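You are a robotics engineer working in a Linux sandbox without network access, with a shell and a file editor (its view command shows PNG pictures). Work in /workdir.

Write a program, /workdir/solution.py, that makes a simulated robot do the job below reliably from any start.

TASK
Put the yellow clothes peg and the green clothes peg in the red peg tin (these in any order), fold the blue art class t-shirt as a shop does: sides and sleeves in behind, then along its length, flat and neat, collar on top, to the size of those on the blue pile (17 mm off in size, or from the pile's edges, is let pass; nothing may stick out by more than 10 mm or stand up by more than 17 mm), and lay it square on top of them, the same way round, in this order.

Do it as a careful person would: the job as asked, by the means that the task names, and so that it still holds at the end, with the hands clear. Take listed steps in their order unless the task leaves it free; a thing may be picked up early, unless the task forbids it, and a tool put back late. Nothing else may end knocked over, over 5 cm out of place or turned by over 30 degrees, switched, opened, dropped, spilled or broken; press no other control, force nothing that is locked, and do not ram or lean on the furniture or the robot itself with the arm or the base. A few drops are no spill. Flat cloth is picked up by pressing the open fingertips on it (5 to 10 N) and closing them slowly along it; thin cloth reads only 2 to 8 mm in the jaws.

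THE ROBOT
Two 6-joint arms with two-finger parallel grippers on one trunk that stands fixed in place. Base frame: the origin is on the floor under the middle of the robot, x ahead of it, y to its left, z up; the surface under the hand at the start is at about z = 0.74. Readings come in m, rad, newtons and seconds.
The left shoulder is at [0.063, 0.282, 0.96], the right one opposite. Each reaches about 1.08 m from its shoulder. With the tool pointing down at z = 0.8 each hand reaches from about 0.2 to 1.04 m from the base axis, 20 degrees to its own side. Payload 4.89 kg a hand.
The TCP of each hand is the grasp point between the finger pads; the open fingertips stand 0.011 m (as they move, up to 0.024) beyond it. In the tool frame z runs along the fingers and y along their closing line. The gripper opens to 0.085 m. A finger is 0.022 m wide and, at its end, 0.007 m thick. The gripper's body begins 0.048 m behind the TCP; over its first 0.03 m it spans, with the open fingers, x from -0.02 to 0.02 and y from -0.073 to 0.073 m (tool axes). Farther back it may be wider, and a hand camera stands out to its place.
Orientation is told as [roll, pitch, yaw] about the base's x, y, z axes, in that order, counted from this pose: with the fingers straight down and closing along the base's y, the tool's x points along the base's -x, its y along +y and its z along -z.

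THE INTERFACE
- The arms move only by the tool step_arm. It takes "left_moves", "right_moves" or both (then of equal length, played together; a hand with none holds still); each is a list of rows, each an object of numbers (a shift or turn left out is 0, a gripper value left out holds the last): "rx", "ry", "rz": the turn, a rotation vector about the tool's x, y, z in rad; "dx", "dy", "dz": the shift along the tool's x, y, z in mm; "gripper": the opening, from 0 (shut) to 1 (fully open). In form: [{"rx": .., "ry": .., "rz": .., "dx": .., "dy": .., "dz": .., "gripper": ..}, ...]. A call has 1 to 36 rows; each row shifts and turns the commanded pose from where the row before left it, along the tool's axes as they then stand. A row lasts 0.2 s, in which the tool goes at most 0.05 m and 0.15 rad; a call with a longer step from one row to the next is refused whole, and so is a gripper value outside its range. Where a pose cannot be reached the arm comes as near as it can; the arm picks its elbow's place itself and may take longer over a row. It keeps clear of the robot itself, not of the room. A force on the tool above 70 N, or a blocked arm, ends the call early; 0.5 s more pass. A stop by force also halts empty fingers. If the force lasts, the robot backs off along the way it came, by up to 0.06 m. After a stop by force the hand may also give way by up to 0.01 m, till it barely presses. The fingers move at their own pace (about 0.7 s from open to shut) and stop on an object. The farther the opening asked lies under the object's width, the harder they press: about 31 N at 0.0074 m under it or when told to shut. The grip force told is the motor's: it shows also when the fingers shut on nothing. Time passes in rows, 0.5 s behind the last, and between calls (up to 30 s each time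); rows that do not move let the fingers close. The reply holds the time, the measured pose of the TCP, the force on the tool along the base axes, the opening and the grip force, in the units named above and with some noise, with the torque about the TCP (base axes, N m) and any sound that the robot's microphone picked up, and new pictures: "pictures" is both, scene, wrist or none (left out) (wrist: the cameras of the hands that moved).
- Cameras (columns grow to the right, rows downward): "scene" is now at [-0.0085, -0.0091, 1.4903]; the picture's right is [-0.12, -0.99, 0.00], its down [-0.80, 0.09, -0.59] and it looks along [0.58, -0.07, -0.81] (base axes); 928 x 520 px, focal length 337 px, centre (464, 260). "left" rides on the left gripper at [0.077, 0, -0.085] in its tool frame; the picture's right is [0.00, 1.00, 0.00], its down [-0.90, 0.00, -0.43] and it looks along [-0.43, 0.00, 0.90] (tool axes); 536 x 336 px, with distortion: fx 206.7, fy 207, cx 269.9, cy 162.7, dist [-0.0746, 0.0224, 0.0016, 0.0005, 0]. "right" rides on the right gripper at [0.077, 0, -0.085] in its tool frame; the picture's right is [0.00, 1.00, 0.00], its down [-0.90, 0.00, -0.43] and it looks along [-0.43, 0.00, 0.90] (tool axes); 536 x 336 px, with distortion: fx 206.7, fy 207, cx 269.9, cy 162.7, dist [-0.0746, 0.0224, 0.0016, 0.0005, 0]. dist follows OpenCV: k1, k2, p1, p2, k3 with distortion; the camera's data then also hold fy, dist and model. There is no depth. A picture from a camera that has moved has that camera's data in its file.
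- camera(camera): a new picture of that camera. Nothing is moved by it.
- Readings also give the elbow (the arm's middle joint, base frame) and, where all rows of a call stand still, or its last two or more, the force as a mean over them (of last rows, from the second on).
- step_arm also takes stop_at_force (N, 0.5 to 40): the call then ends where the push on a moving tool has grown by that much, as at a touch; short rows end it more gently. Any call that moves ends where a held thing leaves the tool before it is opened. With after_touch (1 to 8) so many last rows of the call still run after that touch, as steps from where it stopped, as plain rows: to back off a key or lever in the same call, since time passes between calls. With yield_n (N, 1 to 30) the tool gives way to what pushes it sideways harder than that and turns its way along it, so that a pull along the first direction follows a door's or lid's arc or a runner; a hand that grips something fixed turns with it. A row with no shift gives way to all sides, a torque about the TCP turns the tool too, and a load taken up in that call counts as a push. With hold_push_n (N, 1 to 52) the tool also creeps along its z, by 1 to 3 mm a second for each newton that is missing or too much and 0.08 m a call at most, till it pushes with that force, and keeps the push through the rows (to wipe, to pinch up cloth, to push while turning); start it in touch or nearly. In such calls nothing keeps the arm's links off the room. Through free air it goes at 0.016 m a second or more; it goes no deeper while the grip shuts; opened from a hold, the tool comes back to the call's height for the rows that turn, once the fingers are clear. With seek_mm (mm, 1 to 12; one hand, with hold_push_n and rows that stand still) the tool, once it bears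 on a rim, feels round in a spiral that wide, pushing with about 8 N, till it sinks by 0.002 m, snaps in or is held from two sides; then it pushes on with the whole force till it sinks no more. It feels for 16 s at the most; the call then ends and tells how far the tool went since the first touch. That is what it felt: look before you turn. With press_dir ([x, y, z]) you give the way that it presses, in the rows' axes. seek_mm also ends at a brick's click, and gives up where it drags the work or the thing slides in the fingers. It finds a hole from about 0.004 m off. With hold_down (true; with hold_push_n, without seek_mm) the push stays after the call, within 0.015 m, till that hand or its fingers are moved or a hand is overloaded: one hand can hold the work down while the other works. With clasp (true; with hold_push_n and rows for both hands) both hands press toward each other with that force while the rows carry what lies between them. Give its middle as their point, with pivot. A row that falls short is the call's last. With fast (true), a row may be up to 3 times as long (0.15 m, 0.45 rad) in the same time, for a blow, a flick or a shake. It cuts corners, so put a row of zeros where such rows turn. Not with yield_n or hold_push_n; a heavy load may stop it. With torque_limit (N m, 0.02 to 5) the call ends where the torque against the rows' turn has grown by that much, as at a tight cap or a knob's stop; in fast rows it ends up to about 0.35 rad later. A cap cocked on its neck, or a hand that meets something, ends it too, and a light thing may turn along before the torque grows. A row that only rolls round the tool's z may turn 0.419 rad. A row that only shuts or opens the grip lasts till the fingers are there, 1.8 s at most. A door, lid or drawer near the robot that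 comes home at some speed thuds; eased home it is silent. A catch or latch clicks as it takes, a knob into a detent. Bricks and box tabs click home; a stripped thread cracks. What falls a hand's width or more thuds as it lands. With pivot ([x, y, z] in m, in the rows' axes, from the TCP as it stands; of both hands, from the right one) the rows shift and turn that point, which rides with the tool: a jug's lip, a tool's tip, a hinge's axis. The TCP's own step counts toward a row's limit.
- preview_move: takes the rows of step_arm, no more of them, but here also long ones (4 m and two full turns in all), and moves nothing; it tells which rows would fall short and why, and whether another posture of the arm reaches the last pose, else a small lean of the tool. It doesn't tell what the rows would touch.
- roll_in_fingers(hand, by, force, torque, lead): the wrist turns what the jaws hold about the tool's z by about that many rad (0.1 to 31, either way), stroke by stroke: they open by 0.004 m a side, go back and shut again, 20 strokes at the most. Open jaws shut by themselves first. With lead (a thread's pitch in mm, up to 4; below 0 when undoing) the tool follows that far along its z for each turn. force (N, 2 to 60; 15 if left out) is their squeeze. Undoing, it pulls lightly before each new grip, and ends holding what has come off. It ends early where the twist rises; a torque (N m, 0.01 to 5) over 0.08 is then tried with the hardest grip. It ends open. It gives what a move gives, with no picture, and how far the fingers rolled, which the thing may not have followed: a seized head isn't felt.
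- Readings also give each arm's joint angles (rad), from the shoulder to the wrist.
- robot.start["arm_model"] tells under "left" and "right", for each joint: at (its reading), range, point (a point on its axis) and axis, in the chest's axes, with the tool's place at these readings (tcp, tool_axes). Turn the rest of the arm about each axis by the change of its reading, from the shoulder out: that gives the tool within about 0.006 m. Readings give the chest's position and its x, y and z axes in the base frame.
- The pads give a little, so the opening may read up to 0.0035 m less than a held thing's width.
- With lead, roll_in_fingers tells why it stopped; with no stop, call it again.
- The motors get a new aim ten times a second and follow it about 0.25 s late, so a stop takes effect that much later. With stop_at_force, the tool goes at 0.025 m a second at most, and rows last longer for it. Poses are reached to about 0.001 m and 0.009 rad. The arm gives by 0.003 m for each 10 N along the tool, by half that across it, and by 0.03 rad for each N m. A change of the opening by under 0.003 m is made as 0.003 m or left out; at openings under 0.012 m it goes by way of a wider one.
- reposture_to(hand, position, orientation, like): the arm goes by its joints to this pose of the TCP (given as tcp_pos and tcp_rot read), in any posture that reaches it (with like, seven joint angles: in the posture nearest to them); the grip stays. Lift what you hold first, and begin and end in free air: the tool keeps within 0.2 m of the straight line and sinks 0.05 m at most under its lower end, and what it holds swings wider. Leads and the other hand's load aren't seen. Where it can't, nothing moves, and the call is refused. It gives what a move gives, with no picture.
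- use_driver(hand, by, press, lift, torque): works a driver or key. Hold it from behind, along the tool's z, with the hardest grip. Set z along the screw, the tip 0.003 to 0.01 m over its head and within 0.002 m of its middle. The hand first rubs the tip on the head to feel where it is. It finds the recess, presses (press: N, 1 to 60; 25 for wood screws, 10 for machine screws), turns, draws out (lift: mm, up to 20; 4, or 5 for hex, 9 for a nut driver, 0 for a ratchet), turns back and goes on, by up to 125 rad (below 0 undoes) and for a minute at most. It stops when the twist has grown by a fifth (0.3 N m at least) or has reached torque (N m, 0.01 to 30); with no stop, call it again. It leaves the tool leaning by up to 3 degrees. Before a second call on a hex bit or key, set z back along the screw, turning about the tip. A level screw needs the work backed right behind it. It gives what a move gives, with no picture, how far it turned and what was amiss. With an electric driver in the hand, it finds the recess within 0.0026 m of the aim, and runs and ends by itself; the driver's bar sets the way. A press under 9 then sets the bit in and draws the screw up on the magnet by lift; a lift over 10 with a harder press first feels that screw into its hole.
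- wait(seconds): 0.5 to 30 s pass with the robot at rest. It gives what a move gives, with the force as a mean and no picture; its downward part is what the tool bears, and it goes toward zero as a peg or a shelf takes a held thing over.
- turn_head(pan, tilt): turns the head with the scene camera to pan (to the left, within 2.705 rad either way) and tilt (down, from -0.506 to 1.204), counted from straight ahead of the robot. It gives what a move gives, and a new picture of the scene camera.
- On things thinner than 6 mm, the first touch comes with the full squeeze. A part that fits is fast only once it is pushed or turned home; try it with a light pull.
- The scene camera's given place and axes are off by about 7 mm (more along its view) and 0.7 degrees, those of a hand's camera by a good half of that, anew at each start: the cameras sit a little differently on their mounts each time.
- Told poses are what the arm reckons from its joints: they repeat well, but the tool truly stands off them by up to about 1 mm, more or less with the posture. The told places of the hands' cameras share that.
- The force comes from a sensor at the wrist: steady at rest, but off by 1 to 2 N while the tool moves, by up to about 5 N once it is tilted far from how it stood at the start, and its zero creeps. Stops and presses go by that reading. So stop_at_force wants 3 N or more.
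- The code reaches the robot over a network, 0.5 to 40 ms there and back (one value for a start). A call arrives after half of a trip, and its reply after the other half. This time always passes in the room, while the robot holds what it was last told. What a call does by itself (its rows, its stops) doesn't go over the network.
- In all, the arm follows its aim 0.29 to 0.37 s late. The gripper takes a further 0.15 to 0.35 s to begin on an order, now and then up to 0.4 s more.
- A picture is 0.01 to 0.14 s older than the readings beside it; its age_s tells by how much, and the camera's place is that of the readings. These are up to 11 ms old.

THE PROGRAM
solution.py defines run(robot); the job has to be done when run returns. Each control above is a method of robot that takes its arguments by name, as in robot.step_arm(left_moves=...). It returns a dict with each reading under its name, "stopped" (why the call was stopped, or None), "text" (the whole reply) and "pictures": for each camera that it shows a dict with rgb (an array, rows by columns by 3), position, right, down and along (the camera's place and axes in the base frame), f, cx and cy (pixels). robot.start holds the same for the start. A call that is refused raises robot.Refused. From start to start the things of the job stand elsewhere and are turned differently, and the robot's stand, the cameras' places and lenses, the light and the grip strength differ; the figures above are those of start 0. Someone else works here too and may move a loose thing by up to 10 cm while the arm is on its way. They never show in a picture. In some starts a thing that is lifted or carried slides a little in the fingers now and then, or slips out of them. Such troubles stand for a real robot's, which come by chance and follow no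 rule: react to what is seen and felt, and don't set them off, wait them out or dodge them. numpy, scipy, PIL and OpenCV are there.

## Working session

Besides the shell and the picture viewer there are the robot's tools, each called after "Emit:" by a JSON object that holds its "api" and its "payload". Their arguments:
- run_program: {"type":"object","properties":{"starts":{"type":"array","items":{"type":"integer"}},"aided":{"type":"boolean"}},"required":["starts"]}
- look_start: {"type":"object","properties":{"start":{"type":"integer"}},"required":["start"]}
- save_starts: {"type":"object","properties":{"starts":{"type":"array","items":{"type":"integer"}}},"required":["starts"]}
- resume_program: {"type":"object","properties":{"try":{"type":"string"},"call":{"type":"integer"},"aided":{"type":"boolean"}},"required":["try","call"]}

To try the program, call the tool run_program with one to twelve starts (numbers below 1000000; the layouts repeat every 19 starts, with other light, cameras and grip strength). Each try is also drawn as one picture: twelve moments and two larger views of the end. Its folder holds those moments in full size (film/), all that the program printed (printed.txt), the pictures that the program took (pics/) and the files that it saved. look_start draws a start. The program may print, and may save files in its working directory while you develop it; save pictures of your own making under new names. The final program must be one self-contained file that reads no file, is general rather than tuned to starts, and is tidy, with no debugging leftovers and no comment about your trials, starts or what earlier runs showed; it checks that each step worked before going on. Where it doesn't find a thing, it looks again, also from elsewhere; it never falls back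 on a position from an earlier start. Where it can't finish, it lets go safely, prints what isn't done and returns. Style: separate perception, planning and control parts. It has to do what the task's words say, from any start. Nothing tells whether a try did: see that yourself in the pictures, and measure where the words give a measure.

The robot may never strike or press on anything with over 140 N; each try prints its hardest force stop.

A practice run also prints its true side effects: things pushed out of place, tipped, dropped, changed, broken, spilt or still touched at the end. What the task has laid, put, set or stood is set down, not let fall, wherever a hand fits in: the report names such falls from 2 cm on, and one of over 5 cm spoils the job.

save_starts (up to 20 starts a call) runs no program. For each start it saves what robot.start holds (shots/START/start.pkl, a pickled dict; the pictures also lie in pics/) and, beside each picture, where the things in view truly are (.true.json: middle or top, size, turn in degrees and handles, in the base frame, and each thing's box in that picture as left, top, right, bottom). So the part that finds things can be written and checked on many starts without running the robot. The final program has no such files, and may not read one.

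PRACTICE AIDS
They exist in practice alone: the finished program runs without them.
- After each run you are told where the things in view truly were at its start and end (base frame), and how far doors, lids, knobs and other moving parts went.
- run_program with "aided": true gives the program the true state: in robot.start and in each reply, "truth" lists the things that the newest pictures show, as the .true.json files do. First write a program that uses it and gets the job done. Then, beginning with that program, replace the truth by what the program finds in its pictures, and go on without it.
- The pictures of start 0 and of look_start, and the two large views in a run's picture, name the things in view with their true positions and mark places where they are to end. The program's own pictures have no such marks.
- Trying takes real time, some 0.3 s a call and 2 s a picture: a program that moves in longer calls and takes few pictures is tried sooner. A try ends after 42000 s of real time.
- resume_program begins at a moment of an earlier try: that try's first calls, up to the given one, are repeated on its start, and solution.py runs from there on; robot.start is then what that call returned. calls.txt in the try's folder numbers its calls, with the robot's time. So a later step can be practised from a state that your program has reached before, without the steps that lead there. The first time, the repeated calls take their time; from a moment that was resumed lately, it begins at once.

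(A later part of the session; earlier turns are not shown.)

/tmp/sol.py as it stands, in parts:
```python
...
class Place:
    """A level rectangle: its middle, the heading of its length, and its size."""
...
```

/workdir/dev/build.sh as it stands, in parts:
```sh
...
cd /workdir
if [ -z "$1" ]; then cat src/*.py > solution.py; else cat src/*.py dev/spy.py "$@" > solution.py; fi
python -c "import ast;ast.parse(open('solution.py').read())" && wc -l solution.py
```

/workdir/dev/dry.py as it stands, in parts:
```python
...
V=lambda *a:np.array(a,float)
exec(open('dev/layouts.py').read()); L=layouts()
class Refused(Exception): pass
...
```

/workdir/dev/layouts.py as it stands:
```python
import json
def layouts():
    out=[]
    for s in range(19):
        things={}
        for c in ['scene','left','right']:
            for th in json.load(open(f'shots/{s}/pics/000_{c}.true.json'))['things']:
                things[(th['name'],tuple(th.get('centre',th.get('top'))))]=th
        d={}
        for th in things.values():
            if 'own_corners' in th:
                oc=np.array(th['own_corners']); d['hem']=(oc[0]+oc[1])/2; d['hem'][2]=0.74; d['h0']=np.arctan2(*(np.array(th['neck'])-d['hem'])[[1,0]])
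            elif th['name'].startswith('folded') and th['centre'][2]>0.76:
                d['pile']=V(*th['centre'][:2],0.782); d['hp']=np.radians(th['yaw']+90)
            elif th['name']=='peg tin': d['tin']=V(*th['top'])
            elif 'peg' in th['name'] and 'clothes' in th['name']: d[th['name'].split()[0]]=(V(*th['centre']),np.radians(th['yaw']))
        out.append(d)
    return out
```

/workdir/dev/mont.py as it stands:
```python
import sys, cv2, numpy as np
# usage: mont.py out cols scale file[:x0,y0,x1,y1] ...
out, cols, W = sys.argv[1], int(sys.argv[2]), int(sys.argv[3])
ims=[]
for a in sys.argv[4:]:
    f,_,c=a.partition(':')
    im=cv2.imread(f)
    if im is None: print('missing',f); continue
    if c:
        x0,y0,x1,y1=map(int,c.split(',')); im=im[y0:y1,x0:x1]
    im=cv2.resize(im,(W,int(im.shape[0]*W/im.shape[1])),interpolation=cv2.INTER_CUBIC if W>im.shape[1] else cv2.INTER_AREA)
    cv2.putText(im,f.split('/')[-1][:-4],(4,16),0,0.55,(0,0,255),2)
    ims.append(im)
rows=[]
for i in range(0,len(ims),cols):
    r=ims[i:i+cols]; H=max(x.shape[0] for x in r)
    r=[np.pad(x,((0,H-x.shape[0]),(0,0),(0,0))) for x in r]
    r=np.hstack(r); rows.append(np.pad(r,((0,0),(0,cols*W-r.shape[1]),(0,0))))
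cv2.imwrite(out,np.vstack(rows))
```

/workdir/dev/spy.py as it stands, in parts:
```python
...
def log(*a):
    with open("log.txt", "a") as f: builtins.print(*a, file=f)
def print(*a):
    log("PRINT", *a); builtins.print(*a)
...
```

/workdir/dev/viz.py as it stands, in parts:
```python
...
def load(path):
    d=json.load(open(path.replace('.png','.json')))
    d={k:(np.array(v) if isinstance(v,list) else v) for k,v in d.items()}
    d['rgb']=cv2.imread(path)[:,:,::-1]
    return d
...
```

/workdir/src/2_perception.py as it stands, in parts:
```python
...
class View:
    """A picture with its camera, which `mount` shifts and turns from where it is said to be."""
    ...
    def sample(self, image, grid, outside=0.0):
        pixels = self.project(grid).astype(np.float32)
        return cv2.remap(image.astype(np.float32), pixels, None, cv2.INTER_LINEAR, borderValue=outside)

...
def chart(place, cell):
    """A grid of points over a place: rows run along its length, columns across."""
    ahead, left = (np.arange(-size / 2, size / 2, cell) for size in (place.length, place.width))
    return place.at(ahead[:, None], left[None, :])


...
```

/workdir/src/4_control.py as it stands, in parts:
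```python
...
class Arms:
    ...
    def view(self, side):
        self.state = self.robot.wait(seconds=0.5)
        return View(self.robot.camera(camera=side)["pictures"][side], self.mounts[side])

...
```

View /workdir/view/a.png

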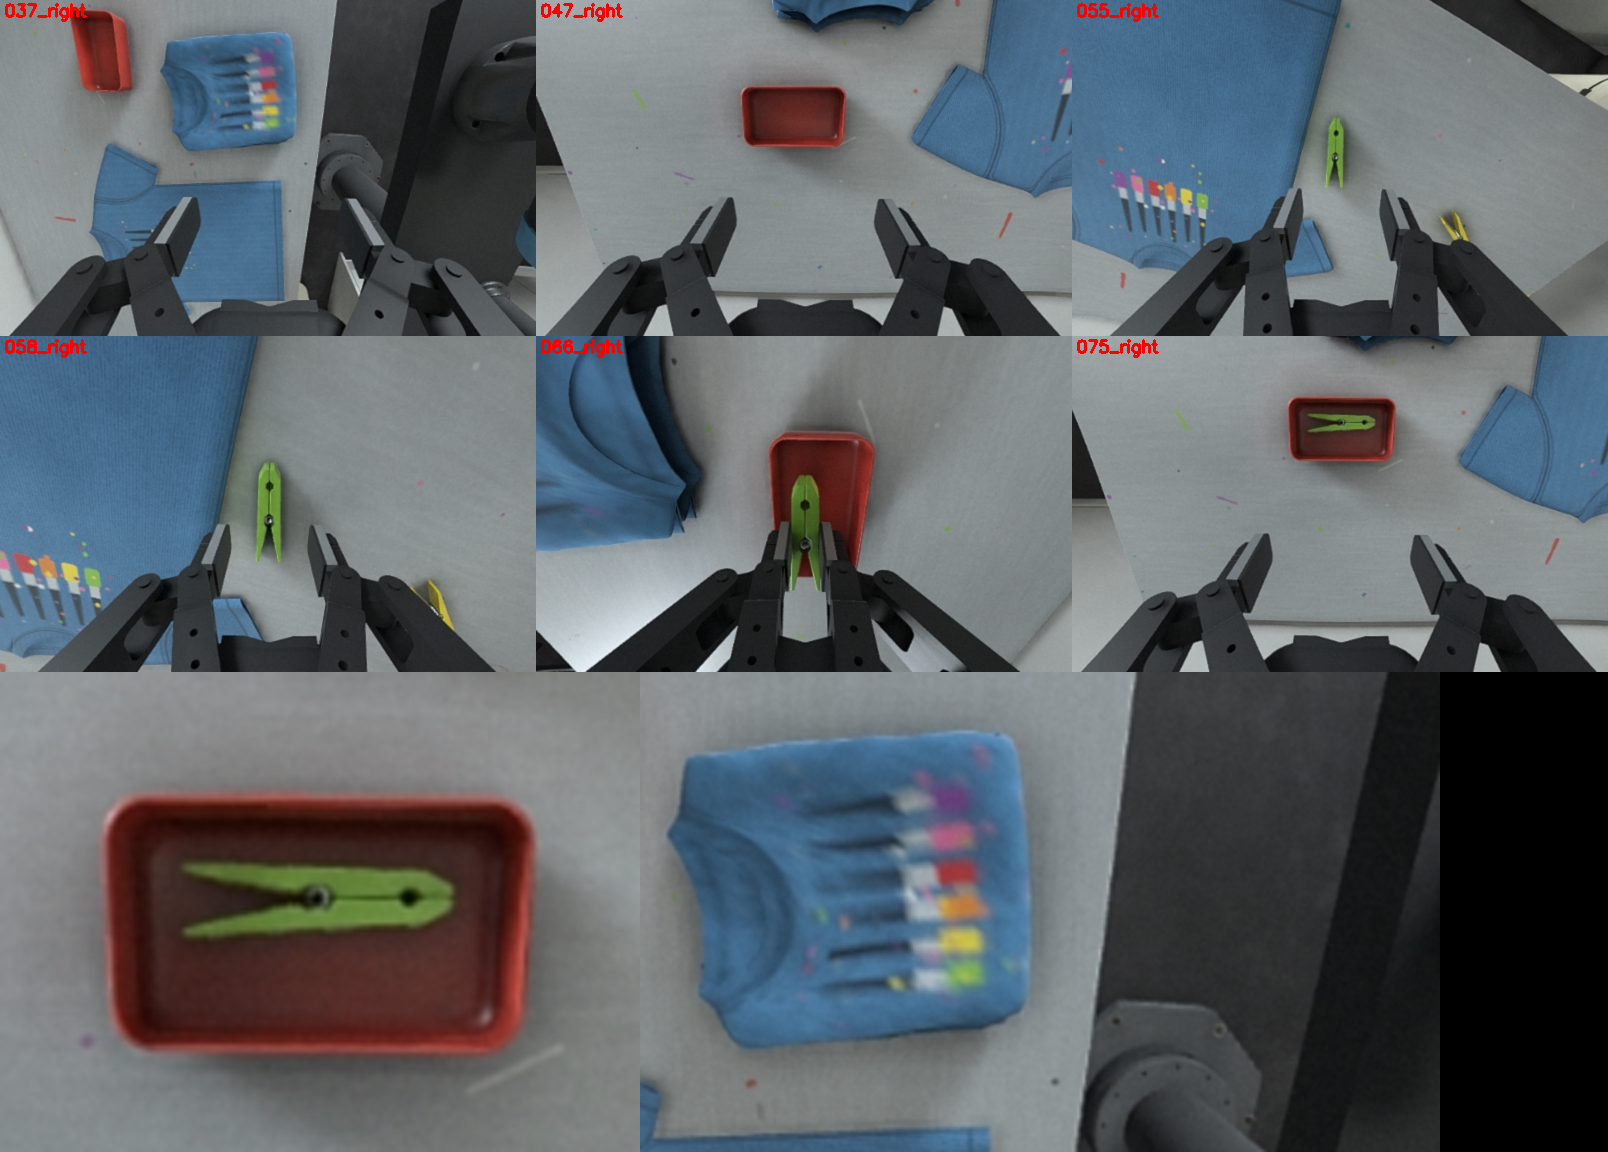

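```bash
cd /workdir && for s in 0 12; do grep -E "set_peg|release|pick_peg/(lower|set)|relay" runs/015_start$s/log.txt | cut -c1-200; echo; done; python dev/mont.py view/a.png 3 536 runs/015_start9/pics/{040,056}_right.png $(ls runs/015_start12/pics/*_right.png | tail -12| head -9) runs/015_start9/film/$(ls runs/015_start9/film | tail -3 | head -1); ls runs/015_start9/pics | tail -8; ls runs/015_start9/film
```

```text
  #51 t=77.6 real=65 pick_peg/lower 11 r [0.4947, 0.1558, 0.7694] F[0.4, 0.1, 0.7] w0.05 
  #52 t=79.3 real=67 pick_peg/set_grip 2 r [0.4947, 0.1558, 0.7694] F[0.4, 0.1, 0.6] w0.0185 
  #53 t=84.7 real=73 set_peg_in_tin/carry_peg 23 r [0.6999, -0.4439, 0.8197] F[0.3, 0.6, -0.2] w0.0185 
  #56 t=89.6 real=78 set_peg_in_tin/lower 16 r [0.698, -0.4436, 0.7736] F[0.3, -0.5, 0.7] w0.0185 
  #57 t=91.1 real=80 release_peg/set_grip 2 r [0.698, -0.4436, 0.7737] F[0.3, -0.5, 0.9] w0.0272 
  #58 t=92.6 real=81 release_peg/move 4 r [0.6984, -0.4437, 0.8335] F[0.2, 0.0, -0.1] w0.0272 

  #51 t=83.6 real=67 pick_peg/lower 10 r [0.5742, 0.3569, 0.7735] F[0.4, 0.4, -1.0] w0.05 
  #52 t=85.2 real=71 pick_peg/set_grip 2 r [0.5742, 0.3569, 0.7737] F[0.6, 0.4, -1.2] w0.0192 
  #53 t=90.4 real=80 set_peg_in_tin/carry_peg 23 r [0.7008, -0.2853, 0.8211] F[0.3, 1.4, -2.1] w0.0192 
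  #56 t=95.2 real=86 set_peg_in_tin/lower 16 r [0.6993, -0.285, 0.7779] F[-0.8, 0.9, -1.0] w0.0192 STOP stopped in row 16 (right hand): the force on the tool changed by as much as was asked; the comma
  #57 t=96.6 real=87 release_peg/set_grip 2 r [0.6993, -0.2849, 0.7779] F[-0.3, 1.0, -1.3] w0.028 
  #58 t=98.8 real=89 release_peg/move 4 r [0.6985, -0.2847, 0.8378] F[-0.5, 1.0, -1.9] w0.028 
  #72 t=116.1 real=103 pick_peg/lower 10 l [0.6294, 0.4661, 0.7691] F[-0.5, -0.2, 0.3] w0.0504 
  #73 t=117.6 real=104 pick_peg/set_grip 2 l [0.6294, 0.4661, 0.7691] F[-0.7, -0.4, 0.4] w0.0184 
  #74 t=120.5 real=107 relay_peg/carry_peg 11 l [0.4896, 0.3461, 0.7985] F[0.1, 0.2, 0.2] w0.0184 
  #75 t=123.0 real=109 relay_peg/lower 10 l [0.4897, 0.3463, 0.77] F[-0.3, 0.3, 0.9] w0.0184 
  #76 t=124.4 real=111 release_peg/set_grip 2 l [0.4897, 0.3463, 0.7701] F[-0.1, 0.0, 0.8] w0.0264 
  #77 t=125.8 real=111 release_peg/move 4 l [0.4897, 0.346, 0.8303] F[-0.3, 0.0, 0.7] w0.0264 
  #86 t=139.9 real=122 pick_peg/lower 11 r [0.4898, 0.3436, 0.7684] F[0.1, 0.7, 0.5] w0.0504 
  #87 t=141.4 real=123 pick_peg/set_grip 2 r [0.4898, 0.3445, 0.7686] F[0.1, 0.5, 0.1] w0.0184 
  #88 t=146.8 real=129 set_peg_in_tin/carry_peg 24 r [0.7122, -0.2961, 0.8211] F[0.0, -0.5, 0.3] w0.0184 
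  #91 t=151.1 real=133 set_peg_in_tin/lower 12 r [0.715, -0.2946, 0.7887] F[0.3, -0.1, 1.5] w0.0184 STOP stopped in row 12 (right hand): the force on the tool changed by as much as was asked; the comm
  #92 t=152.2 real=135 release_peg/set_grip 2 r [0.715, -0.2947, 0.7887] F[-0.1, -0.1, 1.0] w0.0272 
  #93 t=153.6 real=136 release_peg/move 4 r [0.7146, -0.2948, 0.8489] F[0.2, 0.0, 0.0] w0.0272 

missing runs/015_start9/pics/040_right.png
missing runs/015_start9/pics/056_right.png
053_scene.json
053_scene.png
057_right.json
057_right.png
060_right.json
060_right.png
068_right.json
068_right.png
00_0s.png
01_11s.png
02_21s.png
03_34s.png
04_49s.png
05_56s.png
06_61s.png
07_70s.png
08_73s.png
09_85s.png
10_99s.png
11_105s.png[ WARN:0@0.008] global loadsave.cpp:275 findDecoder imread_('runs/015_start9/pics/040_right.png'): can't open/read file: check file path/integrity
[ WARN:0@0.008] global loadsave.cpp:275 findDecoder imread_('runs/015_start9/pics/056_right.png'): can't open/read file: check file path/integrity
```

View /workdir/view/a.png

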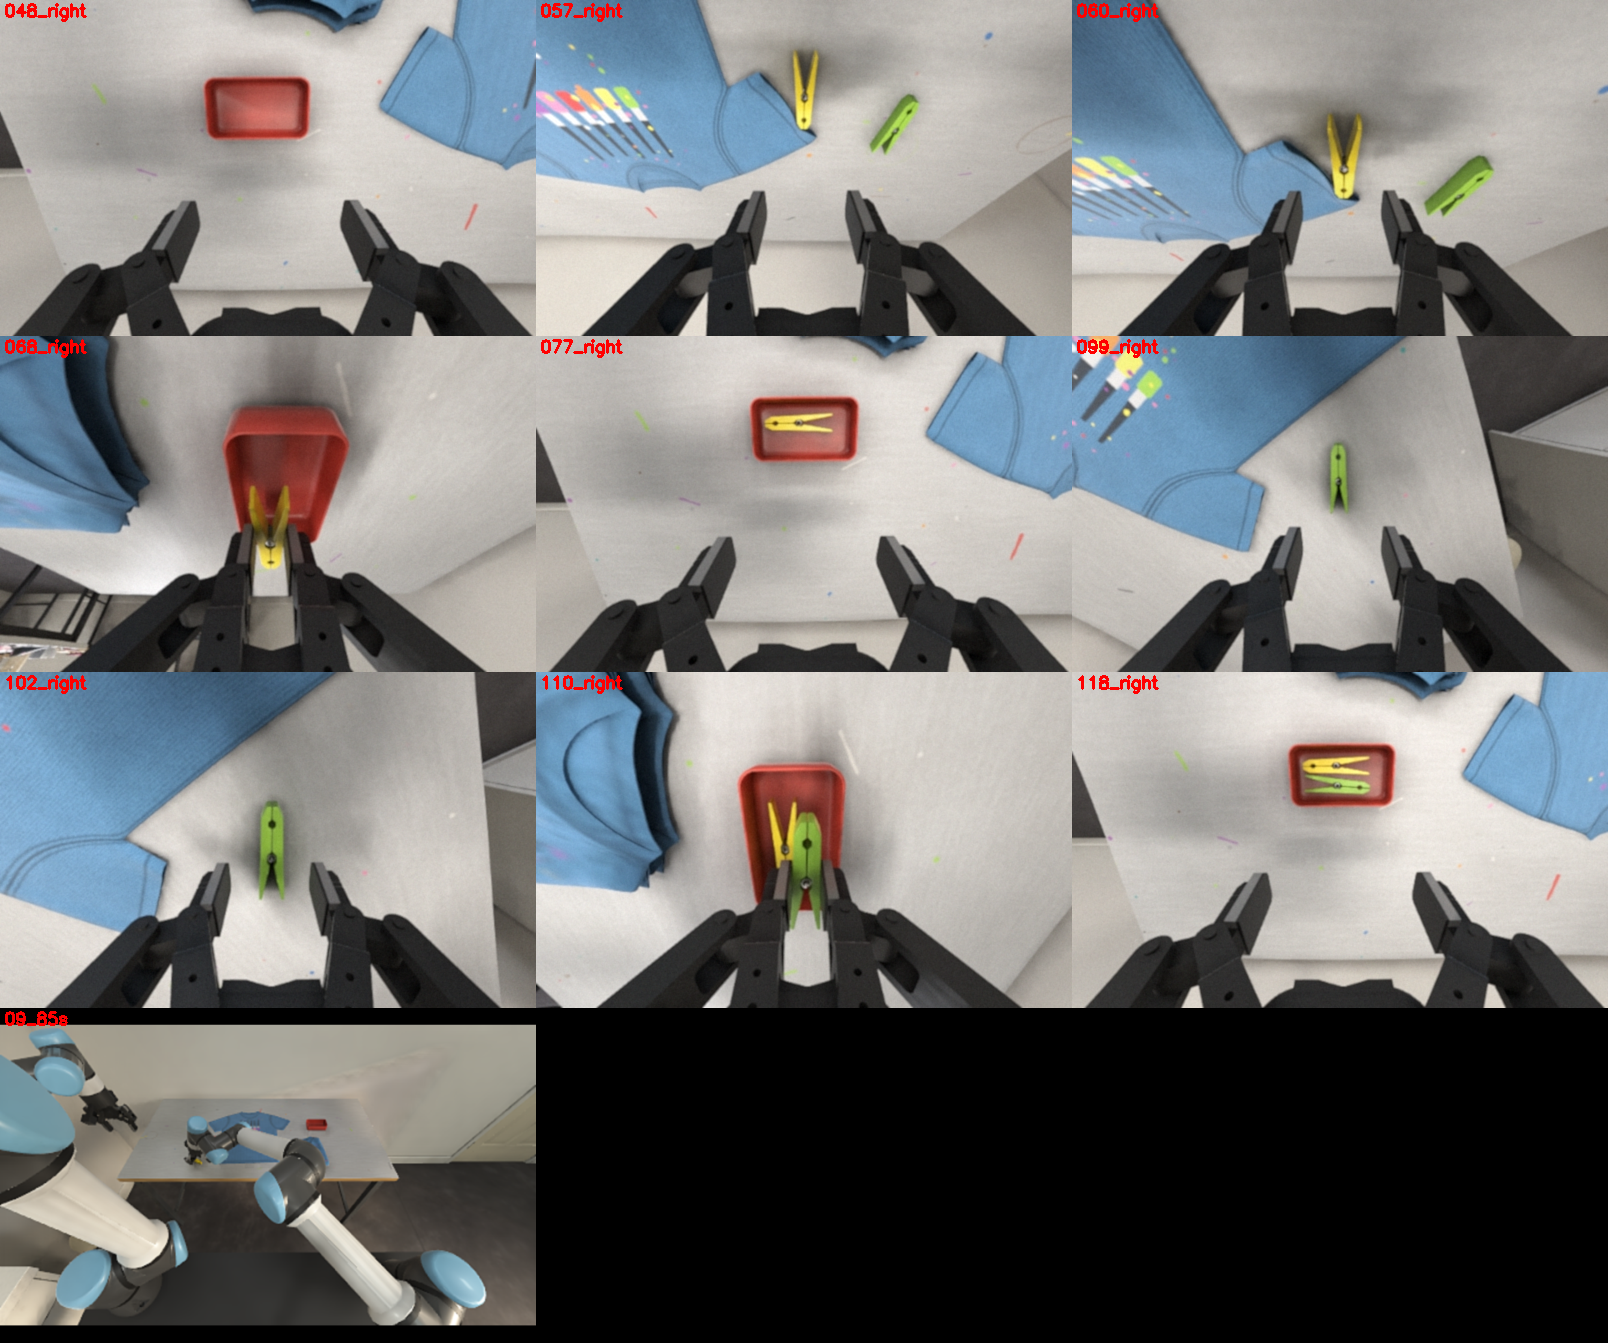

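```bash
cd /workdir && for f in 015_start12/pics/110_right 015_start12/pics/068_right 015_start9/pics/068_right 015_start0/pics/066_right; do python -c "
import json;d=json.load(open('runs/$f.json'));print({k:d[k] for k in ('position','right','down','along')})"; done; grep STOP runs/015_start12/log.txt | cut -c100-700;  grep STOP runs/015_start9/log.txt | cut -c100-700; python dev/mont.py view/a.png 2 800 runs/015_start9/pics/068_right.png runs/015_start9/pics/060_right.png runs/015_start9/film/10_99s.png:400,60,700,260 runs/015_start9/pics/049_right.png
```

```text
{'position': [0.713, -0.2202, 0.906], 'right': [1.0, -0.0028, 0.0015], 'down': [-0.0032, -0.9031, 0.4295], 'along': [0.0001, -0.4295, -0.9031]}
{'position': [0.7008, -0.1811, 0.8679], 'right': [1.0, 0.0058, -0.0021], 'down': [0.0053, -0.6521, 0.7581], 'along': [0.0031, -0.7581, -0.6521]}
{'position': [0.8955, -0.1779, 0.8692], 'right': [1.0, 0.0021, -0.0028], 'down': [0.0034, -0.6506, 0.7594], 'along': [-0.0002, -0.7594, -0.6506]}
{'position': [0.6997, -0.3665, 0.9047], 'right': [1.0, 0.0023, -0.004], 'down': [0.0037, -0.9036, 0.4283], 'along': [-0.0028, -0.4283, -0.9036]}
STOP stopped in row 16 (right hand): the force on the tool changed by as much as was asked; the commanded pose now lies on the row's line, as far along as the tool got NOTE stopped in row 16 (right hand): the force on the tool changed by as much as was asked; the commanded pose now lies on the row's line, as far along as the tool got
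 STOP stopped in row 12 (right hand): the force on the tool changed by as much as was asked; the commanded pose now lies on the row's line, as far along as the tool got NOTE stopped in row 12 (right hand): the force on the tool changed by as much as was asked; the commanded pose now lies on the row's line, as far along as the tool got
OP stopped in row 13 (right hand): the force on the tool changed by as much as was asked; the commanded pose now lies on the row's line, as far along as the tool got NOTE stopped in row 13 (right hand): the force on the tool changed by as much as was asked; the commanded pose now lies on the row's line, as far along as the tool got
ed in row 3 (right hand): the force on the tool changed by as much as was asked; the commanded pose now lies on the row's line, as far along as the tool got NOTE stopped in row 3 (right hand): the force on the tool changed by as much as was asked; the commanded pose now lies on the row's line, as far along as the tool got
missing runs/015_start9/pics/049_right.png[ WARN:0@0.037] global loadsave.cpp:275 findDecoder imread_('runs/015_start9/pics/049_right.png'): can't open/read file: check file path/integrity
```

View /workdir/view/a.png

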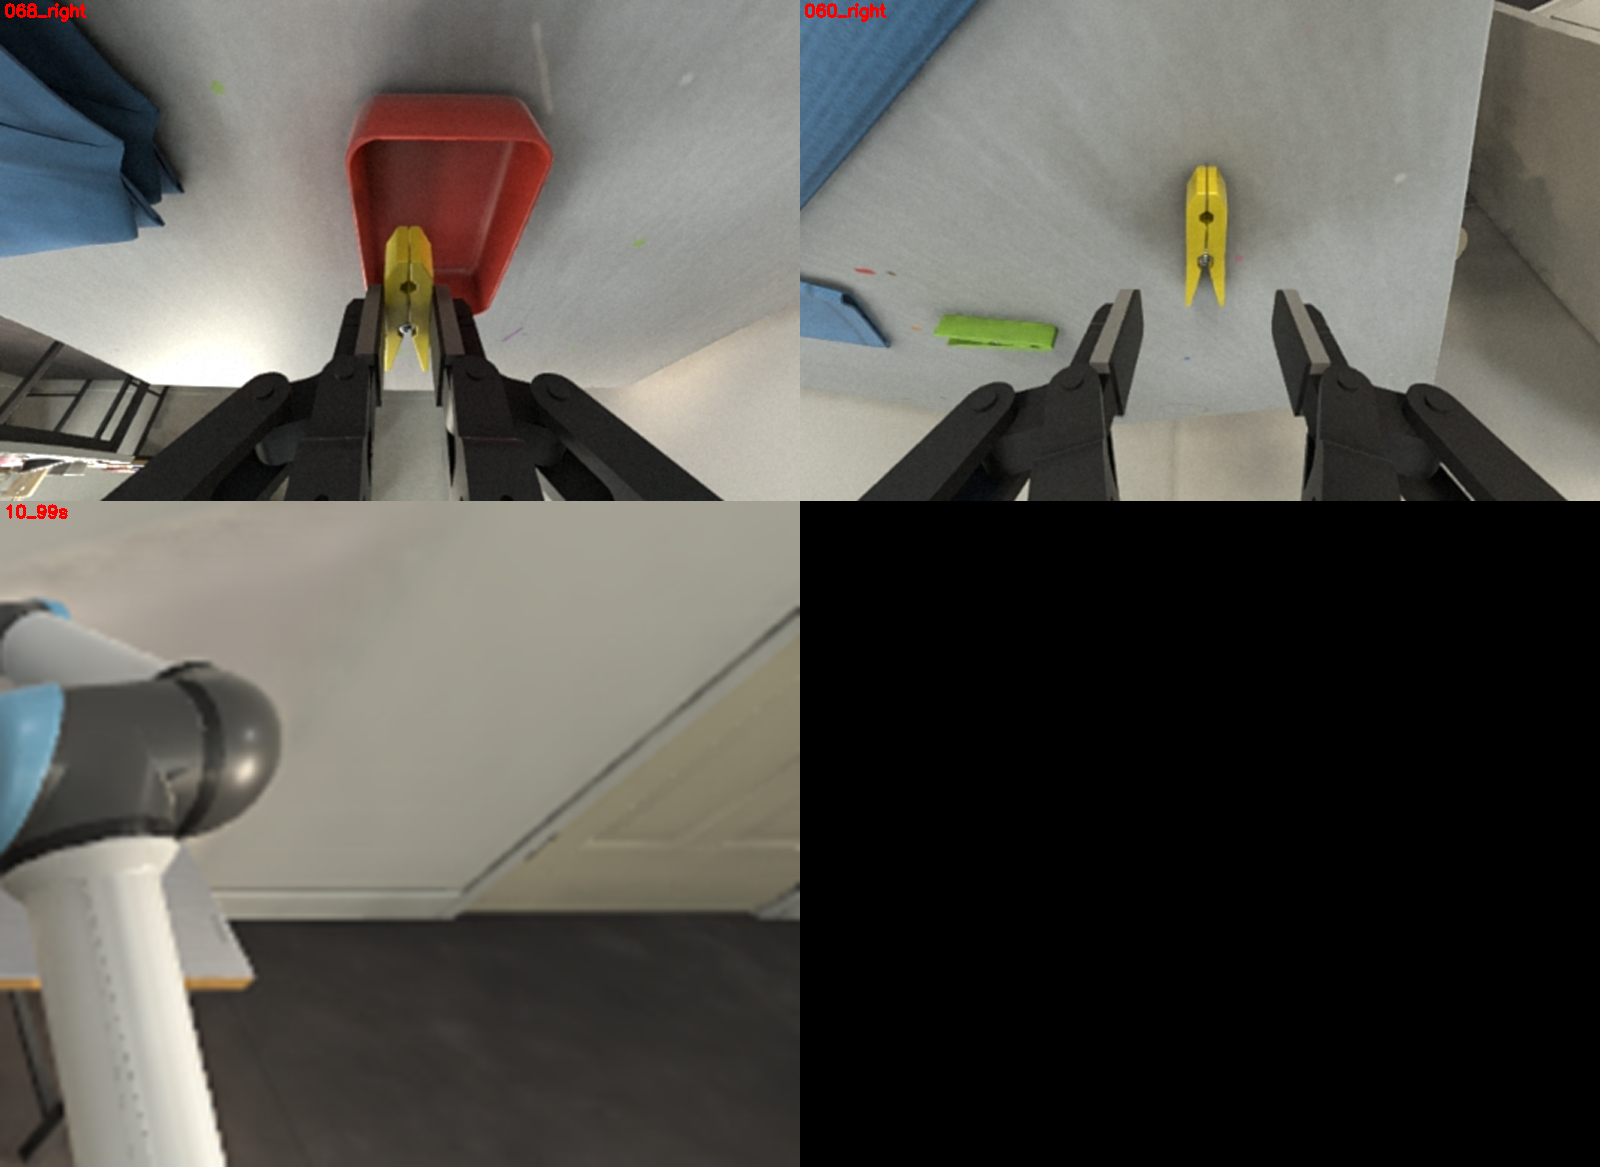

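```bash
cd /workdir && cat > dev/lib.py <<'EOF'
import sys,glob,json,types,re,cv2,numpy as np
S=types.ModuleType('S'); exec(''.join(open(f).read() for f in sorted(glob.glob('src/*.py'))),S.__dict__)
V=lambda *a:np.array(a,float)
exec(open('dev/layouts.py').read()); L=layouts()
def pic(path):
    d=json.load(open(path.replace('.png','.json'))); d['rgb']=cv2.imread(path)[:,:,::-1].copy(); return d
def mounts(d):
    m=[np.array(re.findall(r'-?\d+\.?\d*',l),float)/1000 for l in open(d+'/log.txt') if l.startswith('MOUNT')]
    return dict(zip(S.SIDES,m))
def views(d,side):
    m=mounts(d); return [S.View(pic(f),m[side]) for f in sorted(glob.glob(f'{d}/pics/*_{side}.png'))]
def ortho(view,place,cell):
    g=S.chart(place,cell); return np.dstack([view.sample(view.rgb[...,k],g) for k in (2,1,0)])[::-1,::-1].astype(np.uint8).copy()
EOF
python - <<'EOF'
import sys; sys.path.insert(0,'/workdir/dev')
from lib import *
rows=[]
for n in (0,9,12):
    d=f'runs/015_start{n}'; vs=views(d,'right')[5:7]; l=L[n]; ims=[]
    for v in vs:
        for z in (0.775,0.765):
            P=S.Place((*l['pile'][:2],z),l['hp'],0.28,0.24); c=0.0006
            im=ortho(v,P,c); f=lambda a,b:(int((0.12-b)/c),int((0.14-a)/c))
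            cv2.rectangle(im,f(.1145,.0945),f(-.1145,-.0945),(0,255,255),1); ims.append(im)
    rows.append(np.hstack(ims))
cv2.imwrite('view/a.png',np.vstack(rows))
EOF
```

```text
(no output)
```

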